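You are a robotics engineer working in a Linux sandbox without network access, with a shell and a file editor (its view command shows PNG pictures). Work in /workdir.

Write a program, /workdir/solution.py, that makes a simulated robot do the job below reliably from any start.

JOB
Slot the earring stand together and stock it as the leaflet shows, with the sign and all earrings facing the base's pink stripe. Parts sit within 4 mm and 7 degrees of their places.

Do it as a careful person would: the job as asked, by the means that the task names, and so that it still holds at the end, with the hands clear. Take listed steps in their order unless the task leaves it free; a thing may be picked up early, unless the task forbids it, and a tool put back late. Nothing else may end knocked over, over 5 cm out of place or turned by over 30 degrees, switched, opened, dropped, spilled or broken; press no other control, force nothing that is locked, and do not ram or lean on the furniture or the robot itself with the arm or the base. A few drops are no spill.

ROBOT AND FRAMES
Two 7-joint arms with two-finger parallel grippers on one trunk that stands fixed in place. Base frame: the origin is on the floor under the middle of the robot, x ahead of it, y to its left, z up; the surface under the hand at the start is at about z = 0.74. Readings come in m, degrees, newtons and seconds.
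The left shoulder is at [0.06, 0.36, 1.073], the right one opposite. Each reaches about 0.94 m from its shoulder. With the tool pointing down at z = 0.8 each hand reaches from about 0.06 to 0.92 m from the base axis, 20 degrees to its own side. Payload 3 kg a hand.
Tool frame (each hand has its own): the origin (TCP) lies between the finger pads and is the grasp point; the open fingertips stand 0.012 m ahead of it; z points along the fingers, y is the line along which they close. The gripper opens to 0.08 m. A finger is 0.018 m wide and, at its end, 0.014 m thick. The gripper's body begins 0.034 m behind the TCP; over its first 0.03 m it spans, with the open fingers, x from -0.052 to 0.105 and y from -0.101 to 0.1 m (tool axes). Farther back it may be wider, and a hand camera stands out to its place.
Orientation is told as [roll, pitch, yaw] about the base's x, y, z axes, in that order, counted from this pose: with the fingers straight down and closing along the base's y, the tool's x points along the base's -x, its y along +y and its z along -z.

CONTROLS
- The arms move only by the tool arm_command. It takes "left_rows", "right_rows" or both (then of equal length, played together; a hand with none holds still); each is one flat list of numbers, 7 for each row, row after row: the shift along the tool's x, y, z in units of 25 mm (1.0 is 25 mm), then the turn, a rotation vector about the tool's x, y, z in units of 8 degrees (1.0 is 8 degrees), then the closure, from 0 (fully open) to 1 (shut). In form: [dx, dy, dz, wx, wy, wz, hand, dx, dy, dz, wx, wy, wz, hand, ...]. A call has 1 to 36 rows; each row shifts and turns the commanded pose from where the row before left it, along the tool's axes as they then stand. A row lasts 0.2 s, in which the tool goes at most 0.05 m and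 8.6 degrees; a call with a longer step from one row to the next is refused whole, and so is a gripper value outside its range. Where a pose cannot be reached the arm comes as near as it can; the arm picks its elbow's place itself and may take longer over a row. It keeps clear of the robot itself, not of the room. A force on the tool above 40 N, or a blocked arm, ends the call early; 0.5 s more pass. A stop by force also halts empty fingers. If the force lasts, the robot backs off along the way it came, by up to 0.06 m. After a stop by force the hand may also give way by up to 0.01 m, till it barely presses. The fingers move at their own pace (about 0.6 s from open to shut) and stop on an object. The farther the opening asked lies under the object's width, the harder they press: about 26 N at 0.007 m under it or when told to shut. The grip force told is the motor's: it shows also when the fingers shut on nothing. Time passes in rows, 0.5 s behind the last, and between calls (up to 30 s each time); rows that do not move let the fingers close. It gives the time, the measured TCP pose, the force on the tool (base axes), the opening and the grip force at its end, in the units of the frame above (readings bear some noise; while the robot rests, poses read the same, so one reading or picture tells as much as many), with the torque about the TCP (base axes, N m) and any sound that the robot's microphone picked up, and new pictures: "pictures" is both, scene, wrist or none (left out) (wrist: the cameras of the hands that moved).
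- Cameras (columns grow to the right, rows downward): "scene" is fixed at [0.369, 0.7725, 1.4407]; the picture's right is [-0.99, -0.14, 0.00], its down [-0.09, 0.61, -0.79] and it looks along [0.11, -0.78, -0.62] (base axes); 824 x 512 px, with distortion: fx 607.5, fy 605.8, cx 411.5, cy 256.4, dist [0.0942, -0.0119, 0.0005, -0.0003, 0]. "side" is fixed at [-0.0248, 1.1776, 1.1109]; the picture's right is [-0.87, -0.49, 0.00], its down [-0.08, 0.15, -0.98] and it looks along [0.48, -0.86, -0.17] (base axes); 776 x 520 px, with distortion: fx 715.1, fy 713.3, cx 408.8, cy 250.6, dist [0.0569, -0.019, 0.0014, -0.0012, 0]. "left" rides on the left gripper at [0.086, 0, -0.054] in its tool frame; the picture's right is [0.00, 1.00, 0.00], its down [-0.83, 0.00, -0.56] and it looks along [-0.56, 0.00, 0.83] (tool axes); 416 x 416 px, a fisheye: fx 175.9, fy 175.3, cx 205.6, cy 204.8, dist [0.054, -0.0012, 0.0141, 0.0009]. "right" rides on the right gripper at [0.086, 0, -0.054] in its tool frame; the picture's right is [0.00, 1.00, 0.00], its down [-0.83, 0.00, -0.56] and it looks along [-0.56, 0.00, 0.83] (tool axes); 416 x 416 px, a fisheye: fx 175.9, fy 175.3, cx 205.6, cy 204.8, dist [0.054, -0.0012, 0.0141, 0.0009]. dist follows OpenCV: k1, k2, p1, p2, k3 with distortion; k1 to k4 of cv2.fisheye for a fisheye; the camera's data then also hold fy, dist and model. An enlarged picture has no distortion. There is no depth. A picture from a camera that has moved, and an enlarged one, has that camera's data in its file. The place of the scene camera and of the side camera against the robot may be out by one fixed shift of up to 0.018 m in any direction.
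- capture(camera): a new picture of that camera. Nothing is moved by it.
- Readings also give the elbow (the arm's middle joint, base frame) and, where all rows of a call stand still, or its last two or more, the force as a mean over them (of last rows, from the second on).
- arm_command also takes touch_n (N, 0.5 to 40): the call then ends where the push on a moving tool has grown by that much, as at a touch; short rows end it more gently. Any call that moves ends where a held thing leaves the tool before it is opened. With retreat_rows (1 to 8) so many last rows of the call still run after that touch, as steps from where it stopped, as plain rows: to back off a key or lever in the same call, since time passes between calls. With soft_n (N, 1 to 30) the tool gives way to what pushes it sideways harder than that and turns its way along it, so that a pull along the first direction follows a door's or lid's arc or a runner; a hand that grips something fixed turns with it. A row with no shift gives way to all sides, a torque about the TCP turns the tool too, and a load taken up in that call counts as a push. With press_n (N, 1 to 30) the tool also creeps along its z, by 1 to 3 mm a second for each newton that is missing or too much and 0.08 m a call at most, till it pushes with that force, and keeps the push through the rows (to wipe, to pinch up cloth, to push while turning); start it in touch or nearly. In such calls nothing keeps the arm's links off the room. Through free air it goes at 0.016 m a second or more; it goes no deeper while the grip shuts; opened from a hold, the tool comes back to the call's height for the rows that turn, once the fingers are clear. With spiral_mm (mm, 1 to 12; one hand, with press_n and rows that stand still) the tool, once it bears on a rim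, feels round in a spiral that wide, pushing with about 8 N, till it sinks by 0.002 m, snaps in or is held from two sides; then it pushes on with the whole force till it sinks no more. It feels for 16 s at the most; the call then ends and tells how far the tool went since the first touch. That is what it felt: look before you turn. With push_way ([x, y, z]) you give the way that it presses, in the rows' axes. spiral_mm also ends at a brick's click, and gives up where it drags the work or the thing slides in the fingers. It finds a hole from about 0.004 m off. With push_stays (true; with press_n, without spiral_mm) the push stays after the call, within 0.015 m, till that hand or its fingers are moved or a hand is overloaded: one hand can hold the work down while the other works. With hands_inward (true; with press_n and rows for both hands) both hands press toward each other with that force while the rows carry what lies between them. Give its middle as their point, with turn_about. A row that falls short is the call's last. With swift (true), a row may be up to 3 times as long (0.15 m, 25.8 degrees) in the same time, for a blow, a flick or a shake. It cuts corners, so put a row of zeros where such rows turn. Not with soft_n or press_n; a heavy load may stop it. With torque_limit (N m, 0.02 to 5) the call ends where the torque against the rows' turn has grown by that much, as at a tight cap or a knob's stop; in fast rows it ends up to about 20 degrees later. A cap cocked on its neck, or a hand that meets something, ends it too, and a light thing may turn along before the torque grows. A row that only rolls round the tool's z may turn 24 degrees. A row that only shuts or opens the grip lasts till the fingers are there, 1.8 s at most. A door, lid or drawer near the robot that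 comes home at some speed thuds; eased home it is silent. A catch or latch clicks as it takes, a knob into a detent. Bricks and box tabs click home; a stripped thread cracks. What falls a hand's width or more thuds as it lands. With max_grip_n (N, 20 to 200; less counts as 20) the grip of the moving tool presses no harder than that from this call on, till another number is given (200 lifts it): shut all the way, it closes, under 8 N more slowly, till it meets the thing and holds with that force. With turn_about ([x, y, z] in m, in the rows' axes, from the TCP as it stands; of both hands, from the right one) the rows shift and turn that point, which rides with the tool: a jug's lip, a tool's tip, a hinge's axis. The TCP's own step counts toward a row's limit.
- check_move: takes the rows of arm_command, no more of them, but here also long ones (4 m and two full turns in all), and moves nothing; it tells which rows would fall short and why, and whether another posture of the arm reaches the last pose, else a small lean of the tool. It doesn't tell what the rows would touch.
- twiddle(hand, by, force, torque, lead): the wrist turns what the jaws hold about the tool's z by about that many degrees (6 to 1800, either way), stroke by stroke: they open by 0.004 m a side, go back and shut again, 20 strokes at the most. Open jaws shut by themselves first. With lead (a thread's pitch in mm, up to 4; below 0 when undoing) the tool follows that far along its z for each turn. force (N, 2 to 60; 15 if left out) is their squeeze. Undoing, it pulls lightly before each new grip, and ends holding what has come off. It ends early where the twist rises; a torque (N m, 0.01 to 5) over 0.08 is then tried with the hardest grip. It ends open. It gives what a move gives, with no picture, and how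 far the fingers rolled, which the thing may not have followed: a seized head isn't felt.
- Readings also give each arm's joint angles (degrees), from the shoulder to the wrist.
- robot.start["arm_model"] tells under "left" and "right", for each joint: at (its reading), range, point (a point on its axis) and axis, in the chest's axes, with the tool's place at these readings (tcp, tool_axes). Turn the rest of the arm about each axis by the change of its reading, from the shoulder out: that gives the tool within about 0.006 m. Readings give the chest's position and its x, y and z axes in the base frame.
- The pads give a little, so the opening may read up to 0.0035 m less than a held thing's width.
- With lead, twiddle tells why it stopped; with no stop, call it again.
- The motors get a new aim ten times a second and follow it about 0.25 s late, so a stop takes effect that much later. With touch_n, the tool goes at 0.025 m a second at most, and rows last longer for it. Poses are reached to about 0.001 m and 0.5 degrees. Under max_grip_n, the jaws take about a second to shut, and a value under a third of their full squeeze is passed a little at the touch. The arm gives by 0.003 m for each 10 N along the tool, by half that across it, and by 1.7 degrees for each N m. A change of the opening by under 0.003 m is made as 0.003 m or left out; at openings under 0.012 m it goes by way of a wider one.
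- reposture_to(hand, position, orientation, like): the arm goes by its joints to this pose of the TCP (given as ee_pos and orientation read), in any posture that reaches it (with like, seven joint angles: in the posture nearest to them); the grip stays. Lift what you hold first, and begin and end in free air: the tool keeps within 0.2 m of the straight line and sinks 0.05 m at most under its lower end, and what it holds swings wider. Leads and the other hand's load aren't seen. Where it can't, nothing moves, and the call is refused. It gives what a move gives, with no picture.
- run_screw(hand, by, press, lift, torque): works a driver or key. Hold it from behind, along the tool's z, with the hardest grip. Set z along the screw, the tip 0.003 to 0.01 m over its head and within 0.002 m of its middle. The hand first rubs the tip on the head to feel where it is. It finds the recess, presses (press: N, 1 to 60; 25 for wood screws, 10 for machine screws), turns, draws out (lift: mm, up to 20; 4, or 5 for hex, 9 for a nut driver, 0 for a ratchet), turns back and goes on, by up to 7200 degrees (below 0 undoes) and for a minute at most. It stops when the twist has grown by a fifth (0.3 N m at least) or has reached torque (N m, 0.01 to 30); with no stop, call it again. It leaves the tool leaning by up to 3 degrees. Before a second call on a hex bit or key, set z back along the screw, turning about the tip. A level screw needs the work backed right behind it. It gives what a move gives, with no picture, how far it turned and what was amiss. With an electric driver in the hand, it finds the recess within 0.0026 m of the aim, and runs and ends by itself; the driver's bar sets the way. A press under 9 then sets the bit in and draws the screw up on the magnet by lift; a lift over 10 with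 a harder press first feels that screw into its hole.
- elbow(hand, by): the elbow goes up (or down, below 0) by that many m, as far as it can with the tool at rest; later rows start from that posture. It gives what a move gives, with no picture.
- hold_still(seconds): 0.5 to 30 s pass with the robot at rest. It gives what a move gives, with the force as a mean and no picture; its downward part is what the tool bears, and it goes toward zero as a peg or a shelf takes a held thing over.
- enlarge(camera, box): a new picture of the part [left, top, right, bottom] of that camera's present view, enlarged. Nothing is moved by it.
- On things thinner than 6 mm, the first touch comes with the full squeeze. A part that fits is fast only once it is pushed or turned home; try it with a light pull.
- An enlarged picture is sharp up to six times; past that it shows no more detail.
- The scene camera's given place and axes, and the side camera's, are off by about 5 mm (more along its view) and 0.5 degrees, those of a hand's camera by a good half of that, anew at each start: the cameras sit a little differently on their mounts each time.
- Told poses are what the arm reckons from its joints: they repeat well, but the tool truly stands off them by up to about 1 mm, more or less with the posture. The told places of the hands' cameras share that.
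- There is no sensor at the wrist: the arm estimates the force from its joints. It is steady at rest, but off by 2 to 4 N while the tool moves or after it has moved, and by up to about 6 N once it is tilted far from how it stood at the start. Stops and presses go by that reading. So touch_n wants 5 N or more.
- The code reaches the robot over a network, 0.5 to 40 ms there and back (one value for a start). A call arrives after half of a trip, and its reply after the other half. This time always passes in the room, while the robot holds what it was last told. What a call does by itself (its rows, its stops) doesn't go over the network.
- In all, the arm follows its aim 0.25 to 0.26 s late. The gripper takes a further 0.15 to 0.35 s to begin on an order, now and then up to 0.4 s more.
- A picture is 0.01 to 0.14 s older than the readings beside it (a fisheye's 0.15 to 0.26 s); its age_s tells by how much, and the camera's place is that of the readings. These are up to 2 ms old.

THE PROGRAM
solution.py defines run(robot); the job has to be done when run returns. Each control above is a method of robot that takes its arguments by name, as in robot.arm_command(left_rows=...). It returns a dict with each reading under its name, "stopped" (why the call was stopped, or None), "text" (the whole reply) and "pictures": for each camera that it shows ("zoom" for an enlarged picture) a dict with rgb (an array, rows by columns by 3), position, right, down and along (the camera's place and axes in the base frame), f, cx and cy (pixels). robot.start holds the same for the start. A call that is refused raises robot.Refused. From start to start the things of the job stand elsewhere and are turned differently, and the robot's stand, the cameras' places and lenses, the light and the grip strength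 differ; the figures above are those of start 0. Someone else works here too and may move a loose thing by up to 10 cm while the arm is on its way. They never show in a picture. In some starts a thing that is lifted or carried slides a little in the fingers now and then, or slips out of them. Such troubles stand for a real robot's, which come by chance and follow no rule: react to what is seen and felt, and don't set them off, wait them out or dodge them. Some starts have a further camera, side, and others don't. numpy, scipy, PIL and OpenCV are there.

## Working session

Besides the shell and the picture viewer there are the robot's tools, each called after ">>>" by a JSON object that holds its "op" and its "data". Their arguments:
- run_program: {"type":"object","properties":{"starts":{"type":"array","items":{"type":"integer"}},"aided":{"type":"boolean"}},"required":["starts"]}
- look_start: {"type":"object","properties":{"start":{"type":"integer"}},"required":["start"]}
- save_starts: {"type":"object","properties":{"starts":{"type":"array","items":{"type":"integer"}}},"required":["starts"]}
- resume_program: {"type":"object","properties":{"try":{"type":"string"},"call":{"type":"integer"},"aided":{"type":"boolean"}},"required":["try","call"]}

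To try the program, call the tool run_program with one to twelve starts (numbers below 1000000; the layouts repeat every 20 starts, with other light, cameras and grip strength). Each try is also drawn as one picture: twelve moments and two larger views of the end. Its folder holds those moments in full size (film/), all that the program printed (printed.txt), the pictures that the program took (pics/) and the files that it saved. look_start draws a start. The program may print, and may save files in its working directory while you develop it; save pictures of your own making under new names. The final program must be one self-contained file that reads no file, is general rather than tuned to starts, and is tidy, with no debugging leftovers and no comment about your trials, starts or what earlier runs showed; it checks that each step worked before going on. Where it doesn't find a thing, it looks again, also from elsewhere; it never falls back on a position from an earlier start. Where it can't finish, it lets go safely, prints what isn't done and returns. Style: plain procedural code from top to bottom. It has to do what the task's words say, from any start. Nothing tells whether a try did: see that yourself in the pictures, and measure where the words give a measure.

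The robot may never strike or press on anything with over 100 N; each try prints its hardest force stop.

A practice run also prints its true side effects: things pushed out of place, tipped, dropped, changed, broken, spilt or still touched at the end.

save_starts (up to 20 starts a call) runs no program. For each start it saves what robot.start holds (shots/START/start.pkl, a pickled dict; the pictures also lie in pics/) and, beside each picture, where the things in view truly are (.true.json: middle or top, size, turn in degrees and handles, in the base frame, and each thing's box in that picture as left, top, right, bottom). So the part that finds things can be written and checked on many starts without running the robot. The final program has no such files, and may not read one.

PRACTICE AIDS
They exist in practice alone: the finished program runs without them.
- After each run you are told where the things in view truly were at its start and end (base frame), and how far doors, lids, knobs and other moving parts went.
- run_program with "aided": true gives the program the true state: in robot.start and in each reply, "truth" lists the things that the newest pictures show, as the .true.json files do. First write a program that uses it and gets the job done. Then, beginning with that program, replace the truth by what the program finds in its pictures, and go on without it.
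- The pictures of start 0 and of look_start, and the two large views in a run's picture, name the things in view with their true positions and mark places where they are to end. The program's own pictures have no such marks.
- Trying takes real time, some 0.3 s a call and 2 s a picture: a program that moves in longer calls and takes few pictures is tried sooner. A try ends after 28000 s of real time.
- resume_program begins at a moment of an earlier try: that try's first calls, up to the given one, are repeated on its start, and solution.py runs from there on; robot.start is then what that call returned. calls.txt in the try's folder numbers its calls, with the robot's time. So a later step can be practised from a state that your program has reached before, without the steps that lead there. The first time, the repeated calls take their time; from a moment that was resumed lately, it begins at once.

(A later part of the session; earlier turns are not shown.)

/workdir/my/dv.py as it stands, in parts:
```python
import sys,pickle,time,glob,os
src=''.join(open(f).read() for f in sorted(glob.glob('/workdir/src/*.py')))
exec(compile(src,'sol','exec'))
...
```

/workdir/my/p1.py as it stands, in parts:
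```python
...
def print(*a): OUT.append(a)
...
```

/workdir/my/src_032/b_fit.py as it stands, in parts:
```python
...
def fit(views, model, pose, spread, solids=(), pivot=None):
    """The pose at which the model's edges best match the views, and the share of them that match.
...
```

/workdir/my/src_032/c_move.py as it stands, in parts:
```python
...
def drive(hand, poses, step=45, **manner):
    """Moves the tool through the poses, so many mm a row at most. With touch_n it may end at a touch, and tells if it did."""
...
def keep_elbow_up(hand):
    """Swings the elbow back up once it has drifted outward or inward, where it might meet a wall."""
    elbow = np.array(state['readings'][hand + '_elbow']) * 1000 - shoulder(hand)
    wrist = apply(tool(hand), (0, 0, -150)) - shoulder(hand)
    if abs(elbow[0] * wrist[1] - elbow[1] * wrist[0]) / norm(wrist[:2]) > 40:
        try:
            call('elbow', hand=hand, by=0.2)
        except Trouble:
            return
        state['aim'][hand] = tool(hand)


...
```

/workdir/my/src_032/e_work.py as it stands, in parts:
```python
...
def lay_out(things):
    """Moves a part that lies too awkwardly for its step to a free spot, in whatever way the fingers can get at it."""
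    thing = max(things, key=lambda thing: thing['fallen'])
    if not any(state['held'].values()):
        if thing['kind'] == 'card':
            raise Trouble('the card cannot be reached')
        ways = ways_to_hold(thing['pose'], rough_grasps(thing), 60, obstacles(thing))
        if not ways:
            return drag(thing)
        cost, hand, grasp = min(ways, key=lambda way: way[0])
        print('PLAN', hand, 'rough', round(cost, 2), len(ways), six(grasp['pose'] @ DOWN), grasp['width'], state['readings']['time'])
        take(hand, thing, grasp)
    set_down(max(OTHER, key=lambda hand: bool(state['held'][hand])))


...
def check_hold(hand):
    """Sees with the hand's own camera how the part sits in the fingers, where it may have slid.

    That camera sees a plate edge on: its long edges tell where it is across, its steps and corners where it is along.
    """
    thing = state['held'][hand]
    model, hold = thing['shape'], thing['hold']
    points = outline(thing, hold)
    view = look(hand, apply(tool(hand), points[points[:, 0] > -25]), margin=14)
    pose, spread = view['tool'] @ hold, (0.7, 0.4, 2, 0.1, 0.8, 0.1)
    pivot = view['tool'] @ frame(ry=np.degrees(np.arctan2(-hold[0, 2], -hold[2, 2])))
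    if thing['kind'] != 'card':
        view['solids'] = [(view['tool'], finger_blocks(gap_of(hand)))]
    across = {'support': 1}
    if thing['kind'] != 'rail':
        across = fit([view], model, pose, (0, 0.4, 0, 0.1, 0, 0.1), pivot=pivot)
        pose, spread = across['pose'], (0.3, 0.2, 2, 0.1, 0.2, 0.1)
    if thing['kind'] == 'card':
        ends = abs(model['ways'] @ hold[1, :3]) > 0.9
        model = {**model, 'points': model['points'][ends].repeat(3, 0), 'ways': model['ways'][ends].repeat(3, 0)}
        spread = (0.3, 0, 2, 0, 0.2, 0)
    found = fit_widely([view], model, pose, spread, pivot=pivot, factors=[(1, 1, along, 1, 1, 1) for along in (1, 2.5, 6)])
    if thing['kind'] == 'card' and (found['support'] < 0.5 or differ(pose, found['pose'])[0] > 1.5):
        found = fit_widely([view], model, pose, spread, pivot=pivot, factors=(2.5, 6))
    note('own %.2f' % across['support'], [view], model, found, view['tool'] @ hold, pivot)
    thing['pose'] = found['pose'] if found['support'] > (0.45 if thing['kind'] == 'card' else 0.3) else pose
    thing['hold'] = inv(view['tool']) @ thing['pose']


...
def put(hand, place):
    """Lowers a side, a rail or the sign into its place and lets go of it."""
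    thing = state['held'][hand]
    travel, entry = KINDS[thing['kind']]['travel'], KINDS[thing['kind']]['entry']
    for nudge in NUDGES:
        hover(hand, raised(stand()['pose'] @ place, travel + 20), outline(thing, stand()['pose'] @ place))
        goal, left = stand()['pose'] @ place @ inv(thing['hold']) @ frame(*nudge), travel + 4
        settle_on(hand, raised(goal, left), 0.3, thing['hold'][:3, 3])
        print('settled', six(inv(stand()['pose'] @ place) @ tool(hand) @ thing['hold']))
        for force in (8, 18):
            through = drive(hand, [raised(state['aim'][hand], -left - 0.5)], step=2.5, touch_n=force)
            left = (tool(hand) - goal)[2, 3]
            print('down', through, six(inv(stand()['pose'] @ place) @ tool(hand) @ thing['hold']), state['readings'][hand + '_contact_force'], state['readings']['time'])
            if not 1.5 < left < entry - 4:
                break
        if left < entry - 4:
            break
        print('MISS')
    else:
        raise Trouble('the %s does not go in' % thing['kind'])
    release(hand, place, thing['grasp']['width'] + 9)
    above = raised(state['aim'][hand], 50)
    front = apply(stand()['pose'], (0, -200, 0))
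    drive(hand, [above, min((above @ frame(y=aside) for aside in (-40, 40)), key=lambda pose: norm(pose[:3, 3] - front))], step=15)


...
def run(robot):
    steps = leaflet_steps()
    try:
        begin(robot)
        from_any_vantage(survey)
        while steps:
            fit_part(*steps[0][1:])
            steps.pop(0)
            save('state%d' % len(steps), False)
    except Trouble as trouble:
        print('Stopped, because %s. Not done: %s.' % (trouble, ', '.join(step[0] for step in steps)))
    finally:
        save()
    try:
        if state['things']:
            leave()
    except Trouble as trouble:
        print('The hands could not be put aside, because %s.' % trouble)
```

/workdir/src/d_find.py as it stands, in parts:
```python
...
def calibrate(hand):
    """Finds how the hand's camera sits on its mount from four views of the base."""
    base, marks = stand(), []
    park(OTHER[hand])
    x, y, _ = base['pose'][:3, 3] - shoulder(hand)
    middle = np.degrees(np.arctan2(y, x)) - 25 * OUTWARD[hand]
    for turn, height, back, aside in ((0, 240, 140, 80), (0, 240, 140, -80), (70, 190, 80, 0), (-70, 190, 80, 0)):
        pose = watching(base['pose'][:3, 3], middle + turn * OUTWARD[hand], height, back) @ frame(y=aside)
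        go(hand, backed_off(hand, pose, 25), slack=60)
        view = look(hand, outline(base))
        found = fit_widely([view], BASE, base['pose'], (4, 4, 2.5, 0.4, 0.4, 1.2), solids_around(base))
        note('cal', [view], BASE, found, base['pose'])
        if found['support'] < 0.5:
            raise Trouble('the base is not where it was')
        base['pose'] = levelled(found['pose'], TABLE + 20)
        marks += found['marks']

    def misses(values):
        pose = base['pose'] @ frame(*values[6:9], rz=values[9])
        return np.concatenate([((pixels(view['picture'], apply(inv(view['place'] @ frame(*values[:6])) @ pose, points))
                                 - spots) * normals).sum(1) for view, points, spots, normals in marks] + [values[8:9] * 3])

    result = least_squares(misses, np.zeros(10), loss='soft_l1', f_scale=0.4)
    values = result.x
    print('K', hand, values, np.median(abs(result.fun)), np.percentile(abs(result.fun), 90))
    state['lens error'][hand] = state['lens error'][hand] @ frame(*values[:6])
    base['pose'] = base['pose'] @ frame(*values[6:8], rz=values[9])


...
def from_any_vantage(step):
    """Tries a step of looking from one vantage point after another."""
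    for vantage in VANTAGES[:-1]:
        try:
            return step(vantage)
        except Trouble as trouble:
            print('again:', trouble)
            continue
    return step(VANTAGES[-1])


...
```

```bash
cd /workdir && cat > my/final.py <<'E'
"""src/*.py without the debug hooks -> my/final_solution.py"""
import ast,glob,re
text='\n\n\n'.join(open(f).read().strip('\n') for f in sorted(glob.glob('/workdir/src/*.py')))+'\n'
def is_debug(n):
    if isinstance(n,ast.Expr) and isinstance(n.value,ast.Call) and isinstance(n.value.func,ast.Name):
        name=n.value.func.id
        if name in('note','track','save'): return True
        return name=='print' and not ast.unparse(n.value.args[0]).startswith(("'Stopped","'The hands","'Not done"))
    return isinstance(n,ast.If) and not n.orelse and all(is_debug(b) for b in n.body)
drop=set()
for n in ast.walk(ast.parse(text)):
    if is_debug(n): drop|=set(range(n.lineno,n.end_lineno+1))
text='\n'.join(l for i,l in enumerate(text.split('\n'),1) if i not in drop)
for a,b in (("through = drive(","drive("),("    finally:\n",""),("    across = {'support': 1}\n",""),
            ("        across = fit([view], model, pose, (0, 0.4, 0, 0.1, 0, 0.1), pivot=pivot)\n        pose, spread = across['pose'], (0.3, 0.2, 2, 0.1, 0.2, 0.1)\n",
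             "        pose = fit([view], model, pose, (0, 0.4, 0, 0.1, 0, 0.1), pivot=pivot)['pose']\n        spread = (0.3, 0.2, 2, 0.1, 0.2, 0.1)\n"),
            ("        except Trouble as trouble:\n            continue","        except Trouble:\n            continue"),
            ("        except Trouble as trouble:\n            for part in parts_at","        except Trouble:\n            for part in parts_at"),
            ("    result = least_squares(misses, np.zeros(10), loss='soft_l1', f_scale=0.4)\n    values = result.x\n","    values = least_squares(misses, np.zeros(10), loss='soft_l1', f_scale=0.4).x\n"),
            ("        cost, hand, grasp = min(ways,","        _, hand, grasp = min(ways,")):
    assert a in text,a
    text=text.replace(a,b)
ast.parse(text)
open('/workdir/my/final_solution.py','w').write(text)
lines=text.split('\n')
print(len(lines),'lines;',sum(len(l)>120 for l in lines),'over 120; longest',max(map(len,lines)))
E
python3 my/final.py; python3 -m pyflakes my/final_solution.py 2>&1 | head; python3 -m pycodestyle --version 2>&1 | head -1; awk 'length>120{print FILENAME":"FNR": "length}' my/final_solution.py | wc -l; grep -n "print" my/final_solution.py
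```

```text
1533 lines; 37 over 120; longest 135
python3.13: No module named pyflakes
python3.13: No module named pycodestyle
37
454:    """The pixels of a view that the edges of these things, or the print on them, account for."""
1527:        print('Stopped, because %s. Not done: %s.' % (trouble, ', '.join(step[0] for step in steps)))
1532:        print('The hands could not be put aside, because %s.' % trouble)
```

```bash
cd /workdir && awk 'length>120{print FNR": "$0}' my/final_solution.py
```

```text
191:     """The space that the hand needs to come up to a grasp, less the very fingertips, which may touch what lies beneath."""
363:         evidence = {key: np.concatenate([part[key] for part in parts if part]) for key in ('motion', 'offsets', 'strength')}
400:     return {'pose': fitted, 'support': float(np.sqrt(weights[best].mean() * weakest)), 'count': len(motion), 'marks': marks}
432:     fields = {level: edge_field(views, xs, ys, height + level) for level in set(levels) if (levels == level).mean() > 0.06}
490:     """Likely poses of a part that may lie in any way around a point, among these things: the best of many guesses, varied."""
493:     points, ways = (model['points'] - model['middle'])[picked].astype(np.float32), model['ways'][picked].astype(np.float32)
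499:             total = total + np.concatenate([edge_scores(view, field, points[:used], ways[:used], turns[k:k + 5000], spots[k:k + 5000])
509:     spots = np.c_[point[:2] + chance.normal(size=(count, 2)) * reach / 2, TABLE - lowest(turns) + chance.exponential(20, count)]
512:     for keep, blur in ((2000, 6), (1200, 5), (700, 4), (450, 3), (300, 3), (200, 2), (150, 2), (100, 1.3), (60, 1.3), (10, 1.3)):
590:     """Moves the tool through the poses, so many mm a row at most. With touch_n it may end at a touch, and tells if it did."""
630:     """Brings a point of the tool to its goal as exactly as the joints allow: a load from above, empty fingers from behind."""
650:     """With the elbow up: the distance from shoulder to wrist, and the roll, bend and turn of the wrist's three joints."""
772:     return {'picture': picture, 'place': told_place(picture) @ state['lens error'][hand], 'solids': solids, 'tool': pose}
830:     """Where the views show the base or a tray standing, at or near one of these level poses; the first are the likelier."""
873:         thing['pose'] = recognise(views, thing, model, [pose @ turn for pose in poses for turn in (np.eye(4), half_turn)])
898:                                  - spots) * normals).sum(1) for view, points, spots, normals in marks] + [values[8:9] * 3])
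919:     red, green, blue = np.log([np.median(colours_at(views, apply(card['pose'], CARD_FACE)), axis=0) + 5 for card in cards]).T
943:         views.append(look(hand, np.r_[corners(square(point, reach + 30), TABLE), corners(square(point, 60), TABLE + 170)], margin=0))
950:     found = fit_widely(views, model, pose, (3, 3, 3, 2, 2, 2), solids_around(thing), pose @ frame(*model['middle']), factors)
957:     """Fits a lost part and rates the result. Of a plate's two faces, the front is the pink one, or else the one that was."""
964:         options.append({**found, 'pose': pose, 'seats': taken, 'merit': (found['support'] - 0.45 + bonus) * found['count']})
975:     poses, decoys, middle = [holder['pose'] @ place for holder, place in seats] + [thing['home']], [], frame(*model['middle'])
1026:     state['things'] += [{**make('rail', RAIL, sign_tray, frame(0, y, 25)), 'on': None, 'lost': True} for y in (-110, -55, -165)]
1031:     """Finds the stand and the trays anew, for when they may have been moved, and notes the loose parts that are gone."""
1074:              ([frame(0, y, z, rz=90) for y, z in ((72, 115), (72, 70), (72, 12), (38, 78), (-4, 44), (-50, 10), (0, 0))], (0,), 6, 22),
1093:                 price = (spot[0, 3] / 50) ** 2 + (back - backs[0]) / 6 + (flip / 180 if kind == 'side' else 0) + min(index, 1)
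1121:             cost += 4 * max(strain(hand, goal), strain(hand, goal @ frame(z=-50))) + norm(goal[:2, 3] - shoulder(hand)[:2]) / 2000
1156:              if (pick[2] is put[2] if pick[1] == put[1] else -0.75 < pick[2]['pose'][:3, 2] @ put[2]['pose'][:3, 2] < 0.5)]
1198:     """The direction, rising by one of these slopes, in which a part and these other solids meet the fewest neighbours."""
1263:         options.append((50 * strain(hand, pose) - min(norm(tall - (x, y), axis=1).min(), 190) + differ(pose, start)[0] / 20, pose))
1277:         if distances(pose, hand_blocks(0), body).min() > 2 and distances(pose, [(-4, 4, -4, 4, 0, 22)], body).min() == 0:
1278:             free = min(clearance(frame(*shift * share - (0, 0, 6)) @ pose, hand_blocks(0), points) for share in (0, 0.3, 0.6, 1))
1280:             options += [(cost + 8 * strain(hand, pose) + max(-spot[1] * OUTWARD[hand], 0) / 30, hand, pose) for hand in OTHER]
1342:     found = fit_widely([view], model, pose, spread, pivot=pivot, factors=[(1, 1, along, 1, 1, 1) for along in (1, 2.5, 6)])
1388:     drive(hand, [above, min((above @ frame(y=aside) for aside in (-40, 40)), key=lambda pose: norm(pose[:3, 3] - front))], step=15)
1411:     """Sets a card into its slot leaning forward, so that the hand clears the sign, and pushes it upright till it drops."""
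1414:     rail = min((part for part in parts_on(stand()) if part['kind'] == 'rail'), key=lambda part: abs(part['place'][1, 3] - place[1, 3]))
```

```bash
cd /workdir; ls; ls src my | head -100; cat my/final.py; awk 'length>120{print FNR": "$0}' my/final_solution.py | cut -c1-60 | head -50
```

```text
my
pics
runs
shots
solution.py
src
start0
my:
a.png
b.png
build.sh
c.png
c1.py
c2.py
c3.py
c4.py
core.py
dev.py
drop.py
dv.py
e1.py
e2.py
e3.py
e4.py
e5.py
e6.py
e7.py
e8.py
e9.py
ed1.py
ed2.py
ed3.py
ed4.py
explib.py
f1.py
f2.py
f3.py
final.py
final_solution.py
from.py
g1.py
g2.py
g2.txt
g3.py
g4.py
h0.py
h1.py
h2.py
h3.py
h4.py
h5.py
hunt.py
k1.py
kin.py
m1.py
m2.py
mont.py
o1.py
o2.py
o3.py
o3.txt
o3c.txt
own.pkl
p1.py
p2.py
p3.py
q1.py
q2.py
q3.py
q4.py
q5.py
r1.py
r2.py
r3.py
r4.py
rect.py
s1.py
scenes0.png
scenes18.png
scenes9.png
show.py
src_017
src_019
src_022
src_029
src_032
st.py
sub.py
summ.py
t1.py
t2.py
t3.py
tr.py
trays.pkl
true118.pkl
v1.py
v2.py
v3.py
v4.py
v5.py
v6.py
v7.py
v8.py
xerr.py

src:
a_base.py
"""src/*.py without the debug hooks -> my/final_solution.py"""
import ast,glob,re
text='\n\n\n'.join(open(f).read().strip('\n') for f in sorted(glob.glob('/workdir/src/*.py')))+'\n'
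def is_debug(n):
    if isinstance(n,ast.Expr) and isinstance(n.value,ast.Call) and isinstance(n.value.func,ast.Name):
        name=n.value.func.id
        if name in('note','track','save'): return True
        return name=='print' and not ast.unparse(n.value.args[0]).startswith(("'Stopped","'The hands","'Not done"))
    return isinstance(n,ast.If) and not n.orelse and all(is_debug(b) for b in n.body)
drop=set()
for n in ast.walk(ast.parse(text)):
    if is_debug(n): drop|=set(range(n.lineno,n.end_lineno+1))
text='\n'.join(l for i,l in enumerate(text.split('\n'),1) if i not in drop)
for a,b in (("through = drive(","drive("),("    finally:\n",""),("    across = {'support': 1}\n",""),
            ("        across = fit([view], model, pose, (0, 0.4, 0, 0.1, 0, 0.1), pivot=pivot)\n        pose, spread = across['pose'], (0.3, 0.2, 2, 0.1, 0.2, 0.1)\n",
             "        pose = fit([view], model, pose, (0, 0.4, 0, 0.1, 0, 0.1), pivot=pivot)['pose']\n        spread = (0.3, 0.2, 2, 0.1, 0.2, 0.1)\n"),
            ("        except Trouble as trouble:\n            continue","        except Trouble:\n            continue"),
            ("        except Trouble as trouble:\n            for part in parts_at","        except Trouble:\n            for part in parts_at"),
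            ("    result = least_squares(misses, np.zeros(10), loss='soft_l1', f_scale=0.4)\n    values = result.x\n","    values = least_squares(misses, np.zeros(10), loss='soft_l1', f_scale=0.4).x\n"),
            ("        cost, hand, grasp = min(ways,","        _, hand, grasp = min(ways,")):
    assert a in text,a
    text=text.replace(a,b)
ast.parse(text)
open('/workdir/my/final_solution.py','w').write(text)
lines=text.split('\n')
print(len(lines),'lines;',sum(len(l)>120 for l in lines),'over 120; longest',max(map(len,lines)))
191:     """The space that the hand needs to come up to a gr
363:         evidence = {key: np.concatenate([part[key] for 
400:     return {'pose': fitted, 'support': float(np.sqrt(we
432:     fields = {level: edge_field(views, xs, ys, height +
490:     """Likely poses of a part that may lie in any way a
493:     points, ways = (model['points'] - model['middle'])[
499:             total = total + np.concatenate([edge_scores
509:     spots = np.c_[point[:2] + chance.normal(size=(count
512:     for keep, blur in ((2000, 6), (1200, 5), (700, 4), 
590:     """Moves the tool through the poses, so many mm a r
630:     """Brings a point of the tool to its goal as exactl
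650:     """With the elbow up: the distance from shoulder to
772:     return {'picture': picture, 'place': told_place(pic
830:     """Where the views show the base or a tray standing
873:         thing['pose'] = recognise(views, thing, model, 
898:                                  - spots) * normals).su
919:     red, green, blue = np.log([np.median(colours_at(vie
943:         views.append(look(hand, np.r_[corners(square(po
950:     found = fit_widely(views, model, pose, (3, 3, 3, 2,
957:     """Fits a lost part and rates the result. Of a plat
964:         options.append({**found, 'pose': pose, 'seats':
975:     poses, decoys, middle = [holder['pose'] @ place for
1026:     state['things'] += [{**make('rail', RAIL, sign_tra
1031:     """Finds the stand and the trays anew, for when th
1074:              ([frame(0, y, z, rz=90) for y, z in ((72,
1093:                 price = (spot[0, 3] / 50) ** 2 + (back
1121:             cost += 4 * max(strain(hand, goal), strain
1156:              if (pick[2] is put[2] if pick[1] == put[1
1198:     """The direction, rising by one of these slopes, i
1263:         options.append((50 * strain(hand, pose) - min(
1277:         if distances(pose, hand_blocks(0), body).min()
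1278:             free = min(clearance(frame(*shift * share 
1280:             options += [(cost + 8 * strain(hand, pose)
1342:     found = fit_widely([view], model, pose, spread, pi
1388:     drive(hand, [above, min((above @ frame(y=aside) fo
1411:     """Sets a card into its slot leaning forward, so t
1414:     rail = min((part for part in parts_on(stand()) if 
```

```bash
cd /workdir; sed -n 1,560p my/final_solution.py
```

```text
"""Slot the earring stand together and stock it in the order of its leaflet.

Lengths are in mm and angles in degrees; a pose is a 4 x 4 matrix in the robot's base frame.
The stand's frame lies in the middle of the base's top, with y pointing away from the pink stripe.
"""
from itertools import product

import cv2
import numpy as np
from scipy.ndimage import gaussian_filter1d
from scipy.optimize import least_squares
from scipy.spatial.transform import Rotation

inv = np.linalg.inv
norm = np.linalg.norm
state = {}


class Trouble(Exception):
    """A step did not work out."""


# ---------------------------------------------------------------- poses

def frame(x=0.0, y=0.0, z=0.0, rx=0.0, ry=0.0, rz=0.0):
    """The pose with this shift and rotation vector."""
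    pose = np.eye(4)
    pose[:3, :3] = Rotation.from_rotvec([rx, ry, rz], degrees=True).as_matrix()
    pose[:3, 3] = x, y, z
    return pose


def six(pose):
    """The shift and rotation vector of a pose."""
    return np.r_[pose[:3, 3], Rotation.from_matrix(pose[:3, :3]).as_rotvec(degrees=True)]


def apply(pose, points):
    return np.asarray(points, float) @ pose[:3, :3].T + pose[:3, 3]


def wrap(angle):
    return (angle + 180) % 360 - 180


def unit(vector):
    return vector / norm(vector)


def angle_about(axis, first, second):
    return np.degrees(np.arctan2(np.cross(first, second) @ axis, first @ second))


def yaw_of(pose):
    """The turn of a pose about the vertical, read from its y axis."""
    return np.degrees(np.arctan2(-pose[0, 1], pose[1, 1]))


def lean_of(pose):
    return np.degrees(np.arccos(np.clip(pose[2, 2], -1, 1)))


def raised(pose, height):
    return frame(z=height) @ pose


def differ(first, last):
    """By how far and by what angle two poses differ."""
    return norm(six(inv(first) @ last).reshape(2, 3), axis=1)


def blend(first, last, share):
    return first @ frame(*six(inv(first) @ last) * share)


DOWN = frame(ry=180)


# ---------------------------------------------------------------- shapes of the parts and of the hand

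def ring(points):
    return [(points[i - 1], points[i]) for i in range(len(points))]


def oblong(x0, x1, y0, y1, z):
    return ring([(x0, y0, z), (x1, y0, z), (x1, y1, z), (x0, y1, z)])


def block_edges(x0, x1, y0, y1, z0, z1):
    uprights = [((x, y, z0), (x, y, z1)) for x in (x0, x1) for y in (y0, y1)]
    return oblong(x0, x1, y0, y1, z1) + oblong(x0, x1, y0, y1, z0) + uprights


def plate_edges(outline, thickness, axis):
    """The edges of a plate that is cut to an outline and is thin along the given axis."""
    faces = [[np.insert(np.array(p, float), axis, way * thickness / 2) for p in outline] for way in (-1, 1)]
    return ring(faces[0]) + ring(faces[1]) + list(zip(*faces))


def filled(blocks, step=10):
    """Points that fill the blocks, each of which is (x0, x1, y0, y1, z0, z1)."""
    grids = [np.meshgrid(*[np.linspace(low, high, int((high - low) / step) + 2) for low, high in block])
             for block in np.reshape(blocks, (-1, 3, 2))]
    return np.concatenate([np.stack(grid, -1).reshape(-1, 3) for grid in grids])


def shape(edges, blocks, step):
    """Points along the edges with their directions, the blocks that make up the shape, and points all through it."""
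    points, ways = [], []
    for a, b in np.array(edges, float):
        length = norm(b - a)
        count = max(3, int(length / step))
        points += [a + (b - a) * (k + 1) / (count + 1) for k in range(count)]
        ways += [(b - a) / length] * count
    return {'points': np.array(points), 'ways': np.array(ways), 'solids': [(np.eye(4), np.array(blocks, float))],
            'body': np.r_[points, filled(blocks)], 'middle': np.mean(points, axis=0)}


def joined(parts):
    """One shape made of several (pose, shape)."""
    return {'points': np.concatenate([apply(pose, part['points']) for pose, part in parts]),
            'ways': np.concatenate([part['ways'] @ pose[:3, :3].T for pose, part in parts]),
            'solids': [solid for pose, part in parts for solid in solids_of(part, pose)],
            'body': np.concatenate([apply(pose, part['body']) for pose, part in parts])}


def solids_of(model, pose):
    return [(pose @ place, blocks) for place, blocks in model['solids']]


TABLE = 740.0
SIDE_X = 85.0
TIERS = ((-46.0, 20.0), (-2.0, 55.0), (40.0, 90.0))
COLUMNS = (0.0, -52.0, 52.0)
POST_Y, POST_TOP = 72.0, 175.0

BASE = shape(
    oblong(-110, 110, -90, 90, 0) + oblong(-110, 110, -90, 90, -20) + oblong(-70, 70, -84, -72, 0.1)
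    + oblong(-88.15, -81.85, -40.3, 40.3, -0.2) + oblong(81.85, 88.15, -40.3, 40.3, -0.2),
    [(-110, 110, -90, 90, -20, -0.3)], 6)

SIDE_OUTLINE = [(-66, 0), (-66, 20), (-52, 20), (-52, 32), (-40, 32), (-40, 20), (-22, 20), (-22, 55), (-8, 55),
                (-8, 67), (4, 67), (4, 55), (22, 55), (22, 90), (34, 90), (34, 102), (46, 102), (46, 90), (60, 90),
                (60, 175), (84, 175), (84, 0), (40, 0), (40, -12), (-40, -12), (-40, 0)]
SIDE = shape(
    plate_edges(SIDE_OUTLINE, 6, 0),
    [(-3, 3, -40, 40, -12, 1), (-3, 3, -66, 84, 0, 20), (-3, 3, -22, 84, 0, 55), (-3, 3, 22, 84, 0, 90),
     (-3, 3, 60, 84, 0, 175)] + [(-3, 3, y - 6, y + 6, z - 1, z + 12) for y, z in TIERS], 5)

RAIL = shape(
    block_edges(-105, 105, -13, 13, -15, 0)
    + [edge for x in (-SIDE_X, SIDE_X) for z in (-0.4, -14.6) for edge in oblong(x - 3.4, x + 3.4, -6.3, 6.3, z)]
    + [((x - 22, y, -0.4), (x + 22, y, -0.4)) for x in COLUMNS for y in (-1.25, 1.25)],
    [(-105, 105, -13, 13, -14.5, -0.5)], 5)

SIGN_OUTLINE = [(100, 44), (100, 0), (88.5, 0), (88.5, 15), (81.5, 15), (81.5, 0),
                (-81.5, 0), (-81.5, 15), (-88.5, 15), (-88.5, 0), (-100, 0), (-100, 44)]
SIGN = shape(
    [((a, y, b), (c, y, d)) for (a, b), (c, d) in ring(SIGN_OUTLINE)[1:] + [((-92, 52), (92, 52))] for y in (-2, 2)],
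    [(-100, 100, -2, 2, 0, 44), (-92, 92, -2, 2, 0, 52)], 5)

CARD = shape(block_edges(-22, 22, -0.75, 0.75, 0, 58), [(-22, 22, -0.75, 0.75, 0, 58)], 3)

CARD_NESTS = [frame(x, y, -10) for y in (-50, 0, 50) for x in (-55, 0, 55)]
SIDE_NESTS = [frame(107), frame(157)]
CARD_TRAY = shape(oblong(-92, 179, -98, 91, 0), [(-92, 179, -98, 91, -18, -0.3)], 6)
KIT = joined([(np.eye(4), CARD_TRAY)] + [(nest, CARD) for nest in CARD_NESTS] + [(nest, SIDE) for nest in SIDE_NESTS])
SIGN_TRAY = shape(oblong(-120, 120, -194, 26, 10), [(-120, 120, -194, 26, -4, 9.7)], 6)
SIGN_KIT = joined([(np.eye(4), SIGN_TRAY), (np.eye(4), SIGN)])

LEAFLET = joined([(frame(rx=-30), shape(
    ring([(-210, 0, 4), (210, 0, 4), (210, 0, 306), (-210, 0, 306)])
    + [((-205, 1, z), (205, 1, z)) for z in range(20, 300, 15)], [(-210, 210, 0.5, 2, 4, 306)], 12))])

HAND_BODY = [(-26, 26, -88, 88, -110, -34), (-26, 26, -102, 102, -110, -44), (-57, -26, -17, 17, -88, -41),
             (-48, 48, -48, 48, -220, -100)]
HAND_CAMERA = [(74, 112, -14, 14, -87, -45), (26, 80, -7, 7, -101, -66)]


def finger_blocks(gap, tip=12):
    half = gap / 2
    return [(-9.5, 9.5, half, half + 14.5, -10, tip), (-9.5, 9.5, -half - 14.5, -half, -10, tip),
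            (-11, 11, half + 4, half + 26, -34, -9), (-11, 11, -half - 26, -half - 4, -34, -9)]


def hand_blocks(gap):
    return HAND_BODY + HAND_CAMERA + finger_blocks(gap)


def approach_blocks(gap):
    """The space that the hand needs to come up to a grasp, less the very fingertips, which may touch what lies beneath."""
    return np.add(HAND_BODY + HAND_CAMERA + finger_blocks(gap, tip=8), (0, 0, 0, 0, -35, 0))


def distances(pose, blocks, points):
    """The distances, up to 40 mm, from the blocks at this pose to those of the points that are near."""
    blocks = np.asarray(blocks, float)
    low, high = blocks[:, 0::2], blocks[:, 1::2]
    local = apply(inv(pose), points)
    local = local[((local > low.min(0) - 40) & (local < high.max(0) + 40)).all(1), None]
    return np.r_[norm(np.maximum(np.maximum(low - local, local - high), 0), axis=2).min(1), 40]


def clearance(pose, blocks, points):
    """The least distance from the blocks at this pose to the points and to the table."""
    low, high = np.asarray(blocks)[:, 0::2], np.asarray(blocks)[:, 1::2]
    heights = apply(pose, (low + high) / 2)[:, 2] - (high - low) / 2 @ abs(pose[2, :3])
    return min(distances(pose, blocks, points).min(), heights.min() - TABLE)


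# ---------------------------------------------------------------- what is known of the things

def make(kind, model, on=None, place=None):
    """A thing on the table, which may sit at a place on another thing."""
    pose = on['pose'] @ place if on else None
    return {'kind': kind, 'shape': model, 'pose': pose, 'home': pose, 'on': on, 'place': place, 'colour': None,
            'lost': False, 'fallen': False}


def known(*but):
    return [thing for thing in state['things'] if not thing['lost'] and all(thing is not other for other in but)]


def stand():
    return state['things'][0]


def parts_on(holder):
    return [thing for thing in known() if thing['on'] is holder]


def unused(kind):
    return [thing for thing in known() if thing['kind'] == kind and thing['on'] is not stand()]


def whole(holder):
    """The shape of a thing with all that sits on it."""
    return joined([(np.eye(4), holder['shape'])] + [(part['place'], part['shape']) for part in parts_on(holder)])


def relocate(holder, pose):
    holder['pose'] = pose
    for part in parts_on(holder):
        part['pose'] = pose @ part['place']


def outline(thing, pose=None):
    return apply(thing['pose'] if pose is None else pose, thing['shape']['points'])


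def obstacles(*but):
    """Points all through the known things."""
    return np.concatenate([apply(thing['pose'], thing['shape']['body']) for thing in known(*but)] + [np.zeros((0, 3))])


def solids_around(*but):
    return [solid for thing in known(*but) for solid in solids_of(thing['shape'], thing['pose'])]


# ---------------------------------------------------------------- fitting shapes to pictures

def pixels(picture, points):
    """Where points, given in the camera's axes, show in its picture."""
    x, y, z = points[..., 0], points[..., 1], points[..., 2]
    if picture.get('model') == 'fisheye':
        radius = np.maximum(np.hypot(x, y), 1e-9)
        angle = np.arctan2(radius, z)
        scale = angle * np.polyval(np.r_[picture['dist'][::-1], 1], angle ** 2) / radius
    else:
        scale = 1 / np.maximum(z, 1e-3)
    return np.stack([picture['cx'] + picture['f'] * scale * x,
                     picture['cy'] + picture.get('fy', picture['f']) * scale * y], -1)


def project(view, points):
    return pixels(view['picture'], apply(inv(view['place']), points))


def in_picture(view, spots, border=4):
    picture = view['picture']
    height, width = picture['rgb'].shape[:2]
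    inside = np.all((spots > border) & (spots < np.array([width, height]) - 1 - border), axis=-1)
    if picture.get('model') == 'fisheye':
        inside &= norm(spots - [picture['cx'], picture['cy']], axis=-1) < width / 2 - border - 4
    return inside


def hidden(eye, points, solids, grow):
    """Which points lie behind one of the solids (pose, blocks), each grown by so much."""
    behind = np.zeros(len(points), bool)
    for pose, blocks in solids:
        blocks = np.asarray(blocks, float)
        start = apply(inv(pose), eye)
        rays = (apply(inv(pose), points) - start)[:, None] + 1e-9
        low, high = (blocks[:, 0::2] - grow - start) / rays, (blocks[:, 1::2] + grow - start) / rays
        enter, leave = np.minimum(low, high).max(2), np.maximum(low, high).min(2)
        behind |= ((enter < leave) & (enter < 1) & (leave > 0)).any(1)
    return behind


def edge_candidates(picture, spots, normals, reach):
    """Offsets along the normals at which the picture has an edge, and how distinct each is (0 to 1)."""
    offsets = np.arange(-reach - 3, reach + 3.01, 0.5)
    along = normals[:, ::-1] * [-1, 1]
    image = picture['rgb'].astype(np.float32)
    colour = 0
    for aside in (-1.0, 0.0, 1.0):
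        at = ((spots + aside * along)[:, None] + offsets[:, None] * normals[:, None]).astype(np.float32)
        colour = colour + cv2.remap(image, at[..., 0], at[..., 1], cv2.INTER_CUBIC, borderMode=cv2.BORDER_REPLICATE)
    slope = norm(gaussian_filter1d(colour * 2 / 3, 1.5, axis=1, order=1), axis=2)[:, 5:-5]
    before, middle, after = slope[:, :-2], slope[:, 1:-1], slope[:, 2:]
    strength = np.where((middle > before) & (middle >= after), middle ** 2 / (middle ** 2 + 5.0 ** 2), 0)
    place = offsets[6:-6] + 0.25 * (before - after) / np.minimum(before - 2 * middle + after, -1e-6)
    best = np.argsort(-strength, axis=1)[:, :2 + int(reach // 5)]
    strength = np.take_along_axis(strength, best, 1)
    return np.where(strength > 0.1, np.take_along_axis(place, best, 1), 1e3), strength


def edge_evidence(view, model, pose, pivot, spread, solids):
    """For the model's edge points in sight: their pixels, normals, motion per unit of spread, and nearby edges."""
    points, ways = apply(pose, model['points']), model['ways'] @ pose[:3, :3].T
    eye = view['place'][:3, 3]
    spots = project(view, points)
    along = project(view, points + 0.01 * ways) - spots
    seen = in_picture(view, spots) & (norm(np.cross(ways, points - eye), axis=1) > 0.25 * norm(points - eye, axis=1))
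    seen &= ~hidden(eye, points, solids_of(model, pose), -0.03) & ~hidden(eye, points, view['solids'] + solids, 0)
    if 'known' in view:
        seen[seen] = ~view['known'][tuple(np.round(spots[seen]).astype(int).T[::-1])]
    if not seen.any():
        return None
    points, spots = points[seen], spots[seen]
    normals = along[seen][:, ::-1] * [1, -1] / norm(along[seen], axis=1)[:, None]
    motion = np.stack([((project(view, apply(pivot @ frame(*step) @ inv(pivot), points)) - spots) * normals).sum(1)
                       for step in np.diag(spread) * 0.01], 1) * 100
    reach = int(np.clip(2.5 * np.percentile(norm(motion, axis=1), 90), 3, 40))
    offsets, strength = edge_candidates(view['picture'], spots, normals, reach)
    spare = ((0, 0), (0, 10 - offsets.shape[1]))
    return {'points': model['points'][seen], 'spots': spots, 'normals': normals, 'motion': motion,
            'offsets': np.pad(offsets, spare, constant_values=1e3), 'strength': np.pad(strength, spare)}


def matches(evidence, moves, tolerance):
    """For each trial move: each point's best edge offset, and how well it agrees."""
    miss = evidence['offsets'] - (moves @ evidence['motion'].T)[..., None].astype(np.float32)
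    agreement = evidence['strength'] * np.maximum(1 - (miss / tolerance) ** 2, 0) ** 2
    best = agreement.argmax(2)
    return evidence['offsets'][np.arange(best.shape[1]), best], agreement.max(2)


def fit(views, model, pose, spread, solids=(), pivot=None):
    """The pose at which the model's edges best match the views, and the share of them that match.

    spread holds the uncertainty of the given pose along and about the axes of the pivot (by default its own).
    """
    pivot = pose if pivot is None else pivot
    spread = np.asarray(spread, float)
    chance = np.random.default_rng(0)
    move, fitted = np.zeros(6), pose
    for stage in range(3):
        parts = [edge_evidence(view, model, fitted, pivot, spread, list(solids)) for view in views]
        if sum(len(part['spots']) for part in parts if part) < 3:
            return {'pose': pose, 'support': 0.0, 'count': 0, 'marks': []}
        evidence = {key: np.concatenate([part[key] for part in parts if part]) for key in ('motion', 'offsets', 'strength')}
        used = (evidence['strength'] > 0).any(0)
        used[0] = True
        for key in ('offsets', 'strength'):
            evidence[key] = evidence[key][:, used].astype(np.float32)
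        motion = evidence['motion']
        if stage == 0:
            trials = chance.normal(size=(800, 6)) * chance.uniform(0.2, 1.3, (800, 1))
            coarse = np.clip(np.median(norm(motion, axis=1)) / 2, 3, 10)
            trials = trials[np.argsort(-matches(evidence, trials, coarse)[1].sum(1))[:40]]
            tolerances = np.geomspace(coarse, 1.5, 7)
        elif stage == 1:
            loose = np.linalg.cholesky(inv(motion.T @ motion / 25 ** 2 + np.eye(6)))
            trials = chance.normal(size=(40, 6)) @ loose.T
            tolerances = np.geomspace(4, 1.5, 6)
        else:
            trials, tolerances = np.zeros((0, 6)), [1.5, 1.2, 1.2]
        trials = np.r_[trials, np.zeros((1, 6))]
        for tolerance in tolerances:
            offsets, weights = matches(evidence, trials, tolerance)
            weighted = weights[:, None] * motion.T * (2 / tolerance) ** 2
            pull = weighted @ np.where(weights > 0, offsets, 0)[..., None] - move[:, None]
            trials = np.linalg.solve(weighted @ motion + np.eye(6), pull)[..., 0]
        offsets, weights = matches(evidence, trials, 1.5)
        best = np.argmax(weights.sum(1) - 0.5 * ((trials + move) ** 2).sum(1))
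        move = move + trials[best]
        fitted = pivot @ frame(*move * spread) @ inv(pivot) @ pose
    marks, first = [], 0
    for view, part in zip(views, parts):
        if part:
            rows = slice(first, first + len(part['spots']))
            good = weights[best, rows] > 0.3
            found = part['spots'] + offsets[best, rows, None] * part['normals']
            marks.append((view, part['points'][good], found[good], part['normals'][good]))
            first = rows.stop
    telling = motion[:, :3][:, spread[:3] > 0] ** 2 + 1e-9
    weakest = (weights[best] @ telling / telling.sum(0)).min()
    return {'pose': fitted, 'support': float(np.sqrt(weights[best].mean() * weakest)), 'count': len(motion), 'marks': marks}


def fit_widely(views, model, pose, spread, solids=(), pivot=None, factors=(1, 2.5)):
    """Like fit, but also tries farther afield, and takes such a result where it is clearly better."""
    fits = [fit(views, model, pose, np.multiply(spread, factor), solids, pivot) for factor in factors]
    return fits[int(np.argmax([found['support'] - 0.05 * index for index, found in enumerate(fits)]))]


def edge_field(views, xs, ys, level):
    """The edges that the views show on a level plane, with their doubled direction in two channels."""
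    grid = np.stack(np.meshgrid(xs, ys, [level]), -1)[:, :, 0]
    field, count = 0, 0
    for view in views:
        spots = project(view, grid).astype(np.float32)
        image = cv2.GaussianBlur(view['picture']['rgb'].astype(np.float32), (0, 0), 0.7)
        along_y, along_x = np.gradient(cv2.remap(image, spots[..., 0], spots[..., 1], cv2.INTER_LINEAR), axis=(0, 1))
        slope, inside = ((along_x + 1j * along_y) ** 2).sum(2), in_picture(view, spots)
        field, count = field + inside * slope / (abs(slope) + 10 ** 2), count + inside
    field = field / np.maximum(count, 1)
    return cv2.GaussianBlur(np.dstack([field.real, field.imag]).astype(np.float32), (0, 0), 1)


def search(views, model, height, area, yaws, count):
    """The level poses at this height, in an area (x0, x1, y0, y1) and a range of yaws, that suit the views best."""
    cell = 2.5
    points, ways = model['points'], model['ways']
    used = (abs(ways[:, 2]) < 0.1) & ~hidden(np.array([0, -2000.0, 5000]), points, model['solids'], -0.03)
    points, ways = points[used], ways[used, 0] + 1j * ways[used, 1]
    half = int(norm(points[:, :2], axis=1).max() / cell) + 1
    xs, ys = (np.arange(low - half * cell, high + half * cell, cell) for low, high in np.reshape(area, (2, 2)))
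    levels = np.round(points[:, 2] / 2) * 2
    fields = {level: edge_field(views, xs, ys, height + level) for level in set(levels) if (levels == level).mean() > 0.06}
    peaks = []
    for yaw in np.arange(*yaws, 2.5):
        turn, score = np.exp(1j * np.radians(yaw)), 0
        for level, field in fields.items():
            spots = (points[:, 0] + 1j * points[:, 1])[levels == level] * turn / cell + half * (1 + 1j)
            stencil = np.zeros((2 * half + 1, 2 * half + 1), np.complex64)
            np.add.at(stencil, (np.round(spots.imag).astype(int), np.round(spots.real).astype(int)),
                      -(ways[levels == level] * turn) ** 2)
            score = score + cv2.matchTemplate(field, np.dstack([stencil.real, stencil.imag]), cv2.TM_CCORR)
        rows, columns = np.nonzero((score == cv2.dilate(score, np.ones((9, 9)))) & (score > 0.6 * score.max()))
        peaks += [(score[j, i], xs[i + half], ys[j + half], yaw) for j, i in zip(rows, columns)]
    best = []
    for score, x, y, yaw in sorted(peaks, reverse=True):
        if all(np.hypot(x - a, y - b) + 2 * abs(wrap(yaw - c)) > 20 for a, b, c in best):
            best.append((x, y, yaw))
            if len(best) == count:
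                break
    return [frame(x, y, height, rz=yaw) for x, y, yaw in best]


def known_edges(view, things):
    """The pixels of a view that the edges of these things, or the print on them, account for."""
    mask = np.zeros(view['picture']['rgb'].shape[:2], np.uint8)
    for thing in things:
        points = outline(thing)
        points = points[apply(inv(view['place']), points)[:, 2] > 20]
        spots = np.round(np.clip(project(view, points), -2000, 2000)).astype(np.int32)
        if thing['kind'] in ('leaflet', 'card') and len(spots):
            cv2.fillConvexPoly(mask, cv2.convexHull(spots), 1)
        for spot in spots[~hidden(view['place'][:3, 3], points, solids_around(), -0.5)]:
            cv2.circle(mask, spot.tolist(), 4, 1, -1)
    return mask > 0


def fresh_edges(view, things):
    """The picture's edges with their doubled direction in two channels, faded where they are accounted for."""
    image = cv2.GaussianBlur(view['picture']['rgb'].astype(np.float32), (0, 0), 0.7)
    down, right = np.gradient(image, axis=(0, 1))
    slope = ((right + 1j * down) ** 2).sum(2)
    field = slope / (abs(slope) + 6 ** 2) * np.where(known_edges(view, things), 0.15, 1)
    return np.pad(np.dstack([field.real, field.imag]), ((1, 1), (1, 1), (0, 0))).astype(np.float32)


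def edge_scores(view, field, points, ways, turns, spots):
    """How well edge points with these directions suit the view's edges, for each of many turns and positions."""
    back, picture = inv(view['place']), view['picture']
    turned = (back[:3, :3] @ turns).astype(np.float32)
    x, y, z = (turned @ points.T + apply(back, spots).astype(np.float32)[..., None]).transpose(1, 0, 2)
    dx, dy, dz = (turned @ ways.T).transpose(1, 0, 2)
    z = np.maximum(z, 1)
    along = ((dx * z - x * dz) + 1j * (dy * z - y * dz)) ** 2
    rows = np.clip(picture['cy'] + picture['f'] * y / z + 1.5, 0, field.shape[0] - 1).astype(int)
    columns = np.clip(picture['cx'] + picture['f'] * x / z + 1.5, 0, field.shape[1] - 1).astype(int)
    return -(field[rows, columns] * along.conj() / (abs(along) + 0.1 * z * z)).real.mean(1)


def rummage(views, model, point, reach, things):
    """Likely poses of a part that may lie in any way around a point, among these things: the best of many guesses, varied."""
    chance, fields, count = state['chance'], [fresh_edges(view, things) for view in views], 240000
    picked = chance.permutation(len(model['points']))
    points, ways = (model['points'] - model['middle'])[picked].astype(np.float32), model['ways'][picked].astype(np.float32)

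    def scores(turns, spots, blur, used):
        total = 0
        for view, field in zip(views, fields):
            field = cv2.GaussianBlur(field, (0, 0), blur).view(np.complex64)[..., 0]
            total = total + np.concatenate([edge_scores(view, field, points[:used], ways[:used], turns[k:k + 5000], spots[k:k + 5000])
                                            for k in range(0, len(spots), 5000)])
        return total - (spots[:, 2] + lowest(turns) < TABLE - 5)

    def lowest(turns):
        return (turns[:, 2] @ points[:100].T).min(1)

    turns = (Rotation.from_rotvec(chance.uniform(0, 2 * np.pi, (count, 1)) * (0, 0, 1))
             * Rotation.from_rotvec(chance.normal(size=(count, 3)) * chance.uniform(0, 0.5, (count, 1)))
             * Rotation.create_group('O')[chance.integers(24, size=count)]).as_matrix()
    spots = np.c_[point[:2] + chance.normal(size=(count, 2)) * reach / 2, TABLE - lowest(turns) + chance.exponential(20, count)]
    spots[::5, 2] += chance.uniform(0, 190, count // 5)
    score = scores(turns, spots, 6, 40)
    for keep, blur in ((2000, 6), (1200, 5), (700, 4), (450, 3), (300, 3), (200, 2), (150, 2), (100, 1.3), (60, 1.3), (10, 1.3)):
        order, tries = np.argsort(-score)[:3 * keep + 30], min(int(9000 / keep) + 8, 80)
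        cells = np.round(np.c_[spots[order] / 20, turns[order].reshape(-1, 9) * 2])
        best = order[np.sort(np.unique(cells + 0, axis=0, return_index=True)[1])][:keep]
        size = blur * chance.uniform(0.1, 1.2, (len(best), tries, 1)) * (np.arange(tries) > 0)[:, None]
        moves = (chance.normal(size=(len(best), tries, 6)) * size).reshape(-1, 6)
        turns = Rotation.from_rotvec(moves[:, 3:] * (0.015, 0.015, 0.01)).as_matrix() @ turns[best].repeat(tries, 0)
        spots = spots[best].repeat(tries, 0) + moves[:, :3]
        score = scores(turns, spots, blur, 120)
        best = score.reshape(-1, tries).argmax(1) + np.arange(len(best)) * tries
        turns, spots, score = turns[best], spots[best], score[best]
    return [np.r_[np.c_[turn, spot - turn @ model['middle']], [(0, 0, 0, 1)]] for turn, spot in zip(turns, spots)]


def colours_at(views, points):
    """The colour of each point, as a mean over the views that show it."""
    total, count = 1e-3, 1e-3
    for view in views:
        spots = project(view, points.reshape(len(points), -1, 3)).astype(np.float32)
        inside = in_picture(view, spots)[..., None]
        total = total + inside * cv2.remap(view['picture']['rgb'], spots[..., 0], spots[..., 1], cv2.INTER_LINEAR)
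        count = count + inside
    return (total / count).reshape(points.shape)


def pinkness(views, strip, solids=()):
    """Above 0 if the strip along this pose's x, facing its z, shows pink; below 0 if not; 0 if it is out of sight."""
    points, colours = apply(strip, [(x, y, 0) for x in range(-60, 61, 10) for y in (-2, 2)]), []
    for view in views:
        eye = view['place'][:3, 3]
        if unit(apply(inv(strip), eye))[2] > 0.15:
            seen = in_picture(view, project(view, points)) & ~hidden(eye, points, view['solids'] + list(solids), 0)
            colours += list(colours_at([view], points)[seen])
    if len(colours) < 6:
        return 0
    red, green, blue = np.transpose(colours) + 1
    return np.percentile(np.log(red * blue / green ** 2), 70) - 0.2


# ---------------------------------------------------------------- moving the hands

OUTWARD = {'left': 1, 'right': -1}
OTHER = {'left': 'right', 'right': 'left'}


def call(control, **arguments):
    try:
        reply = getattr(state['robot'], control)(**arguments)
    except state['robot'].Refused as refusal:
```

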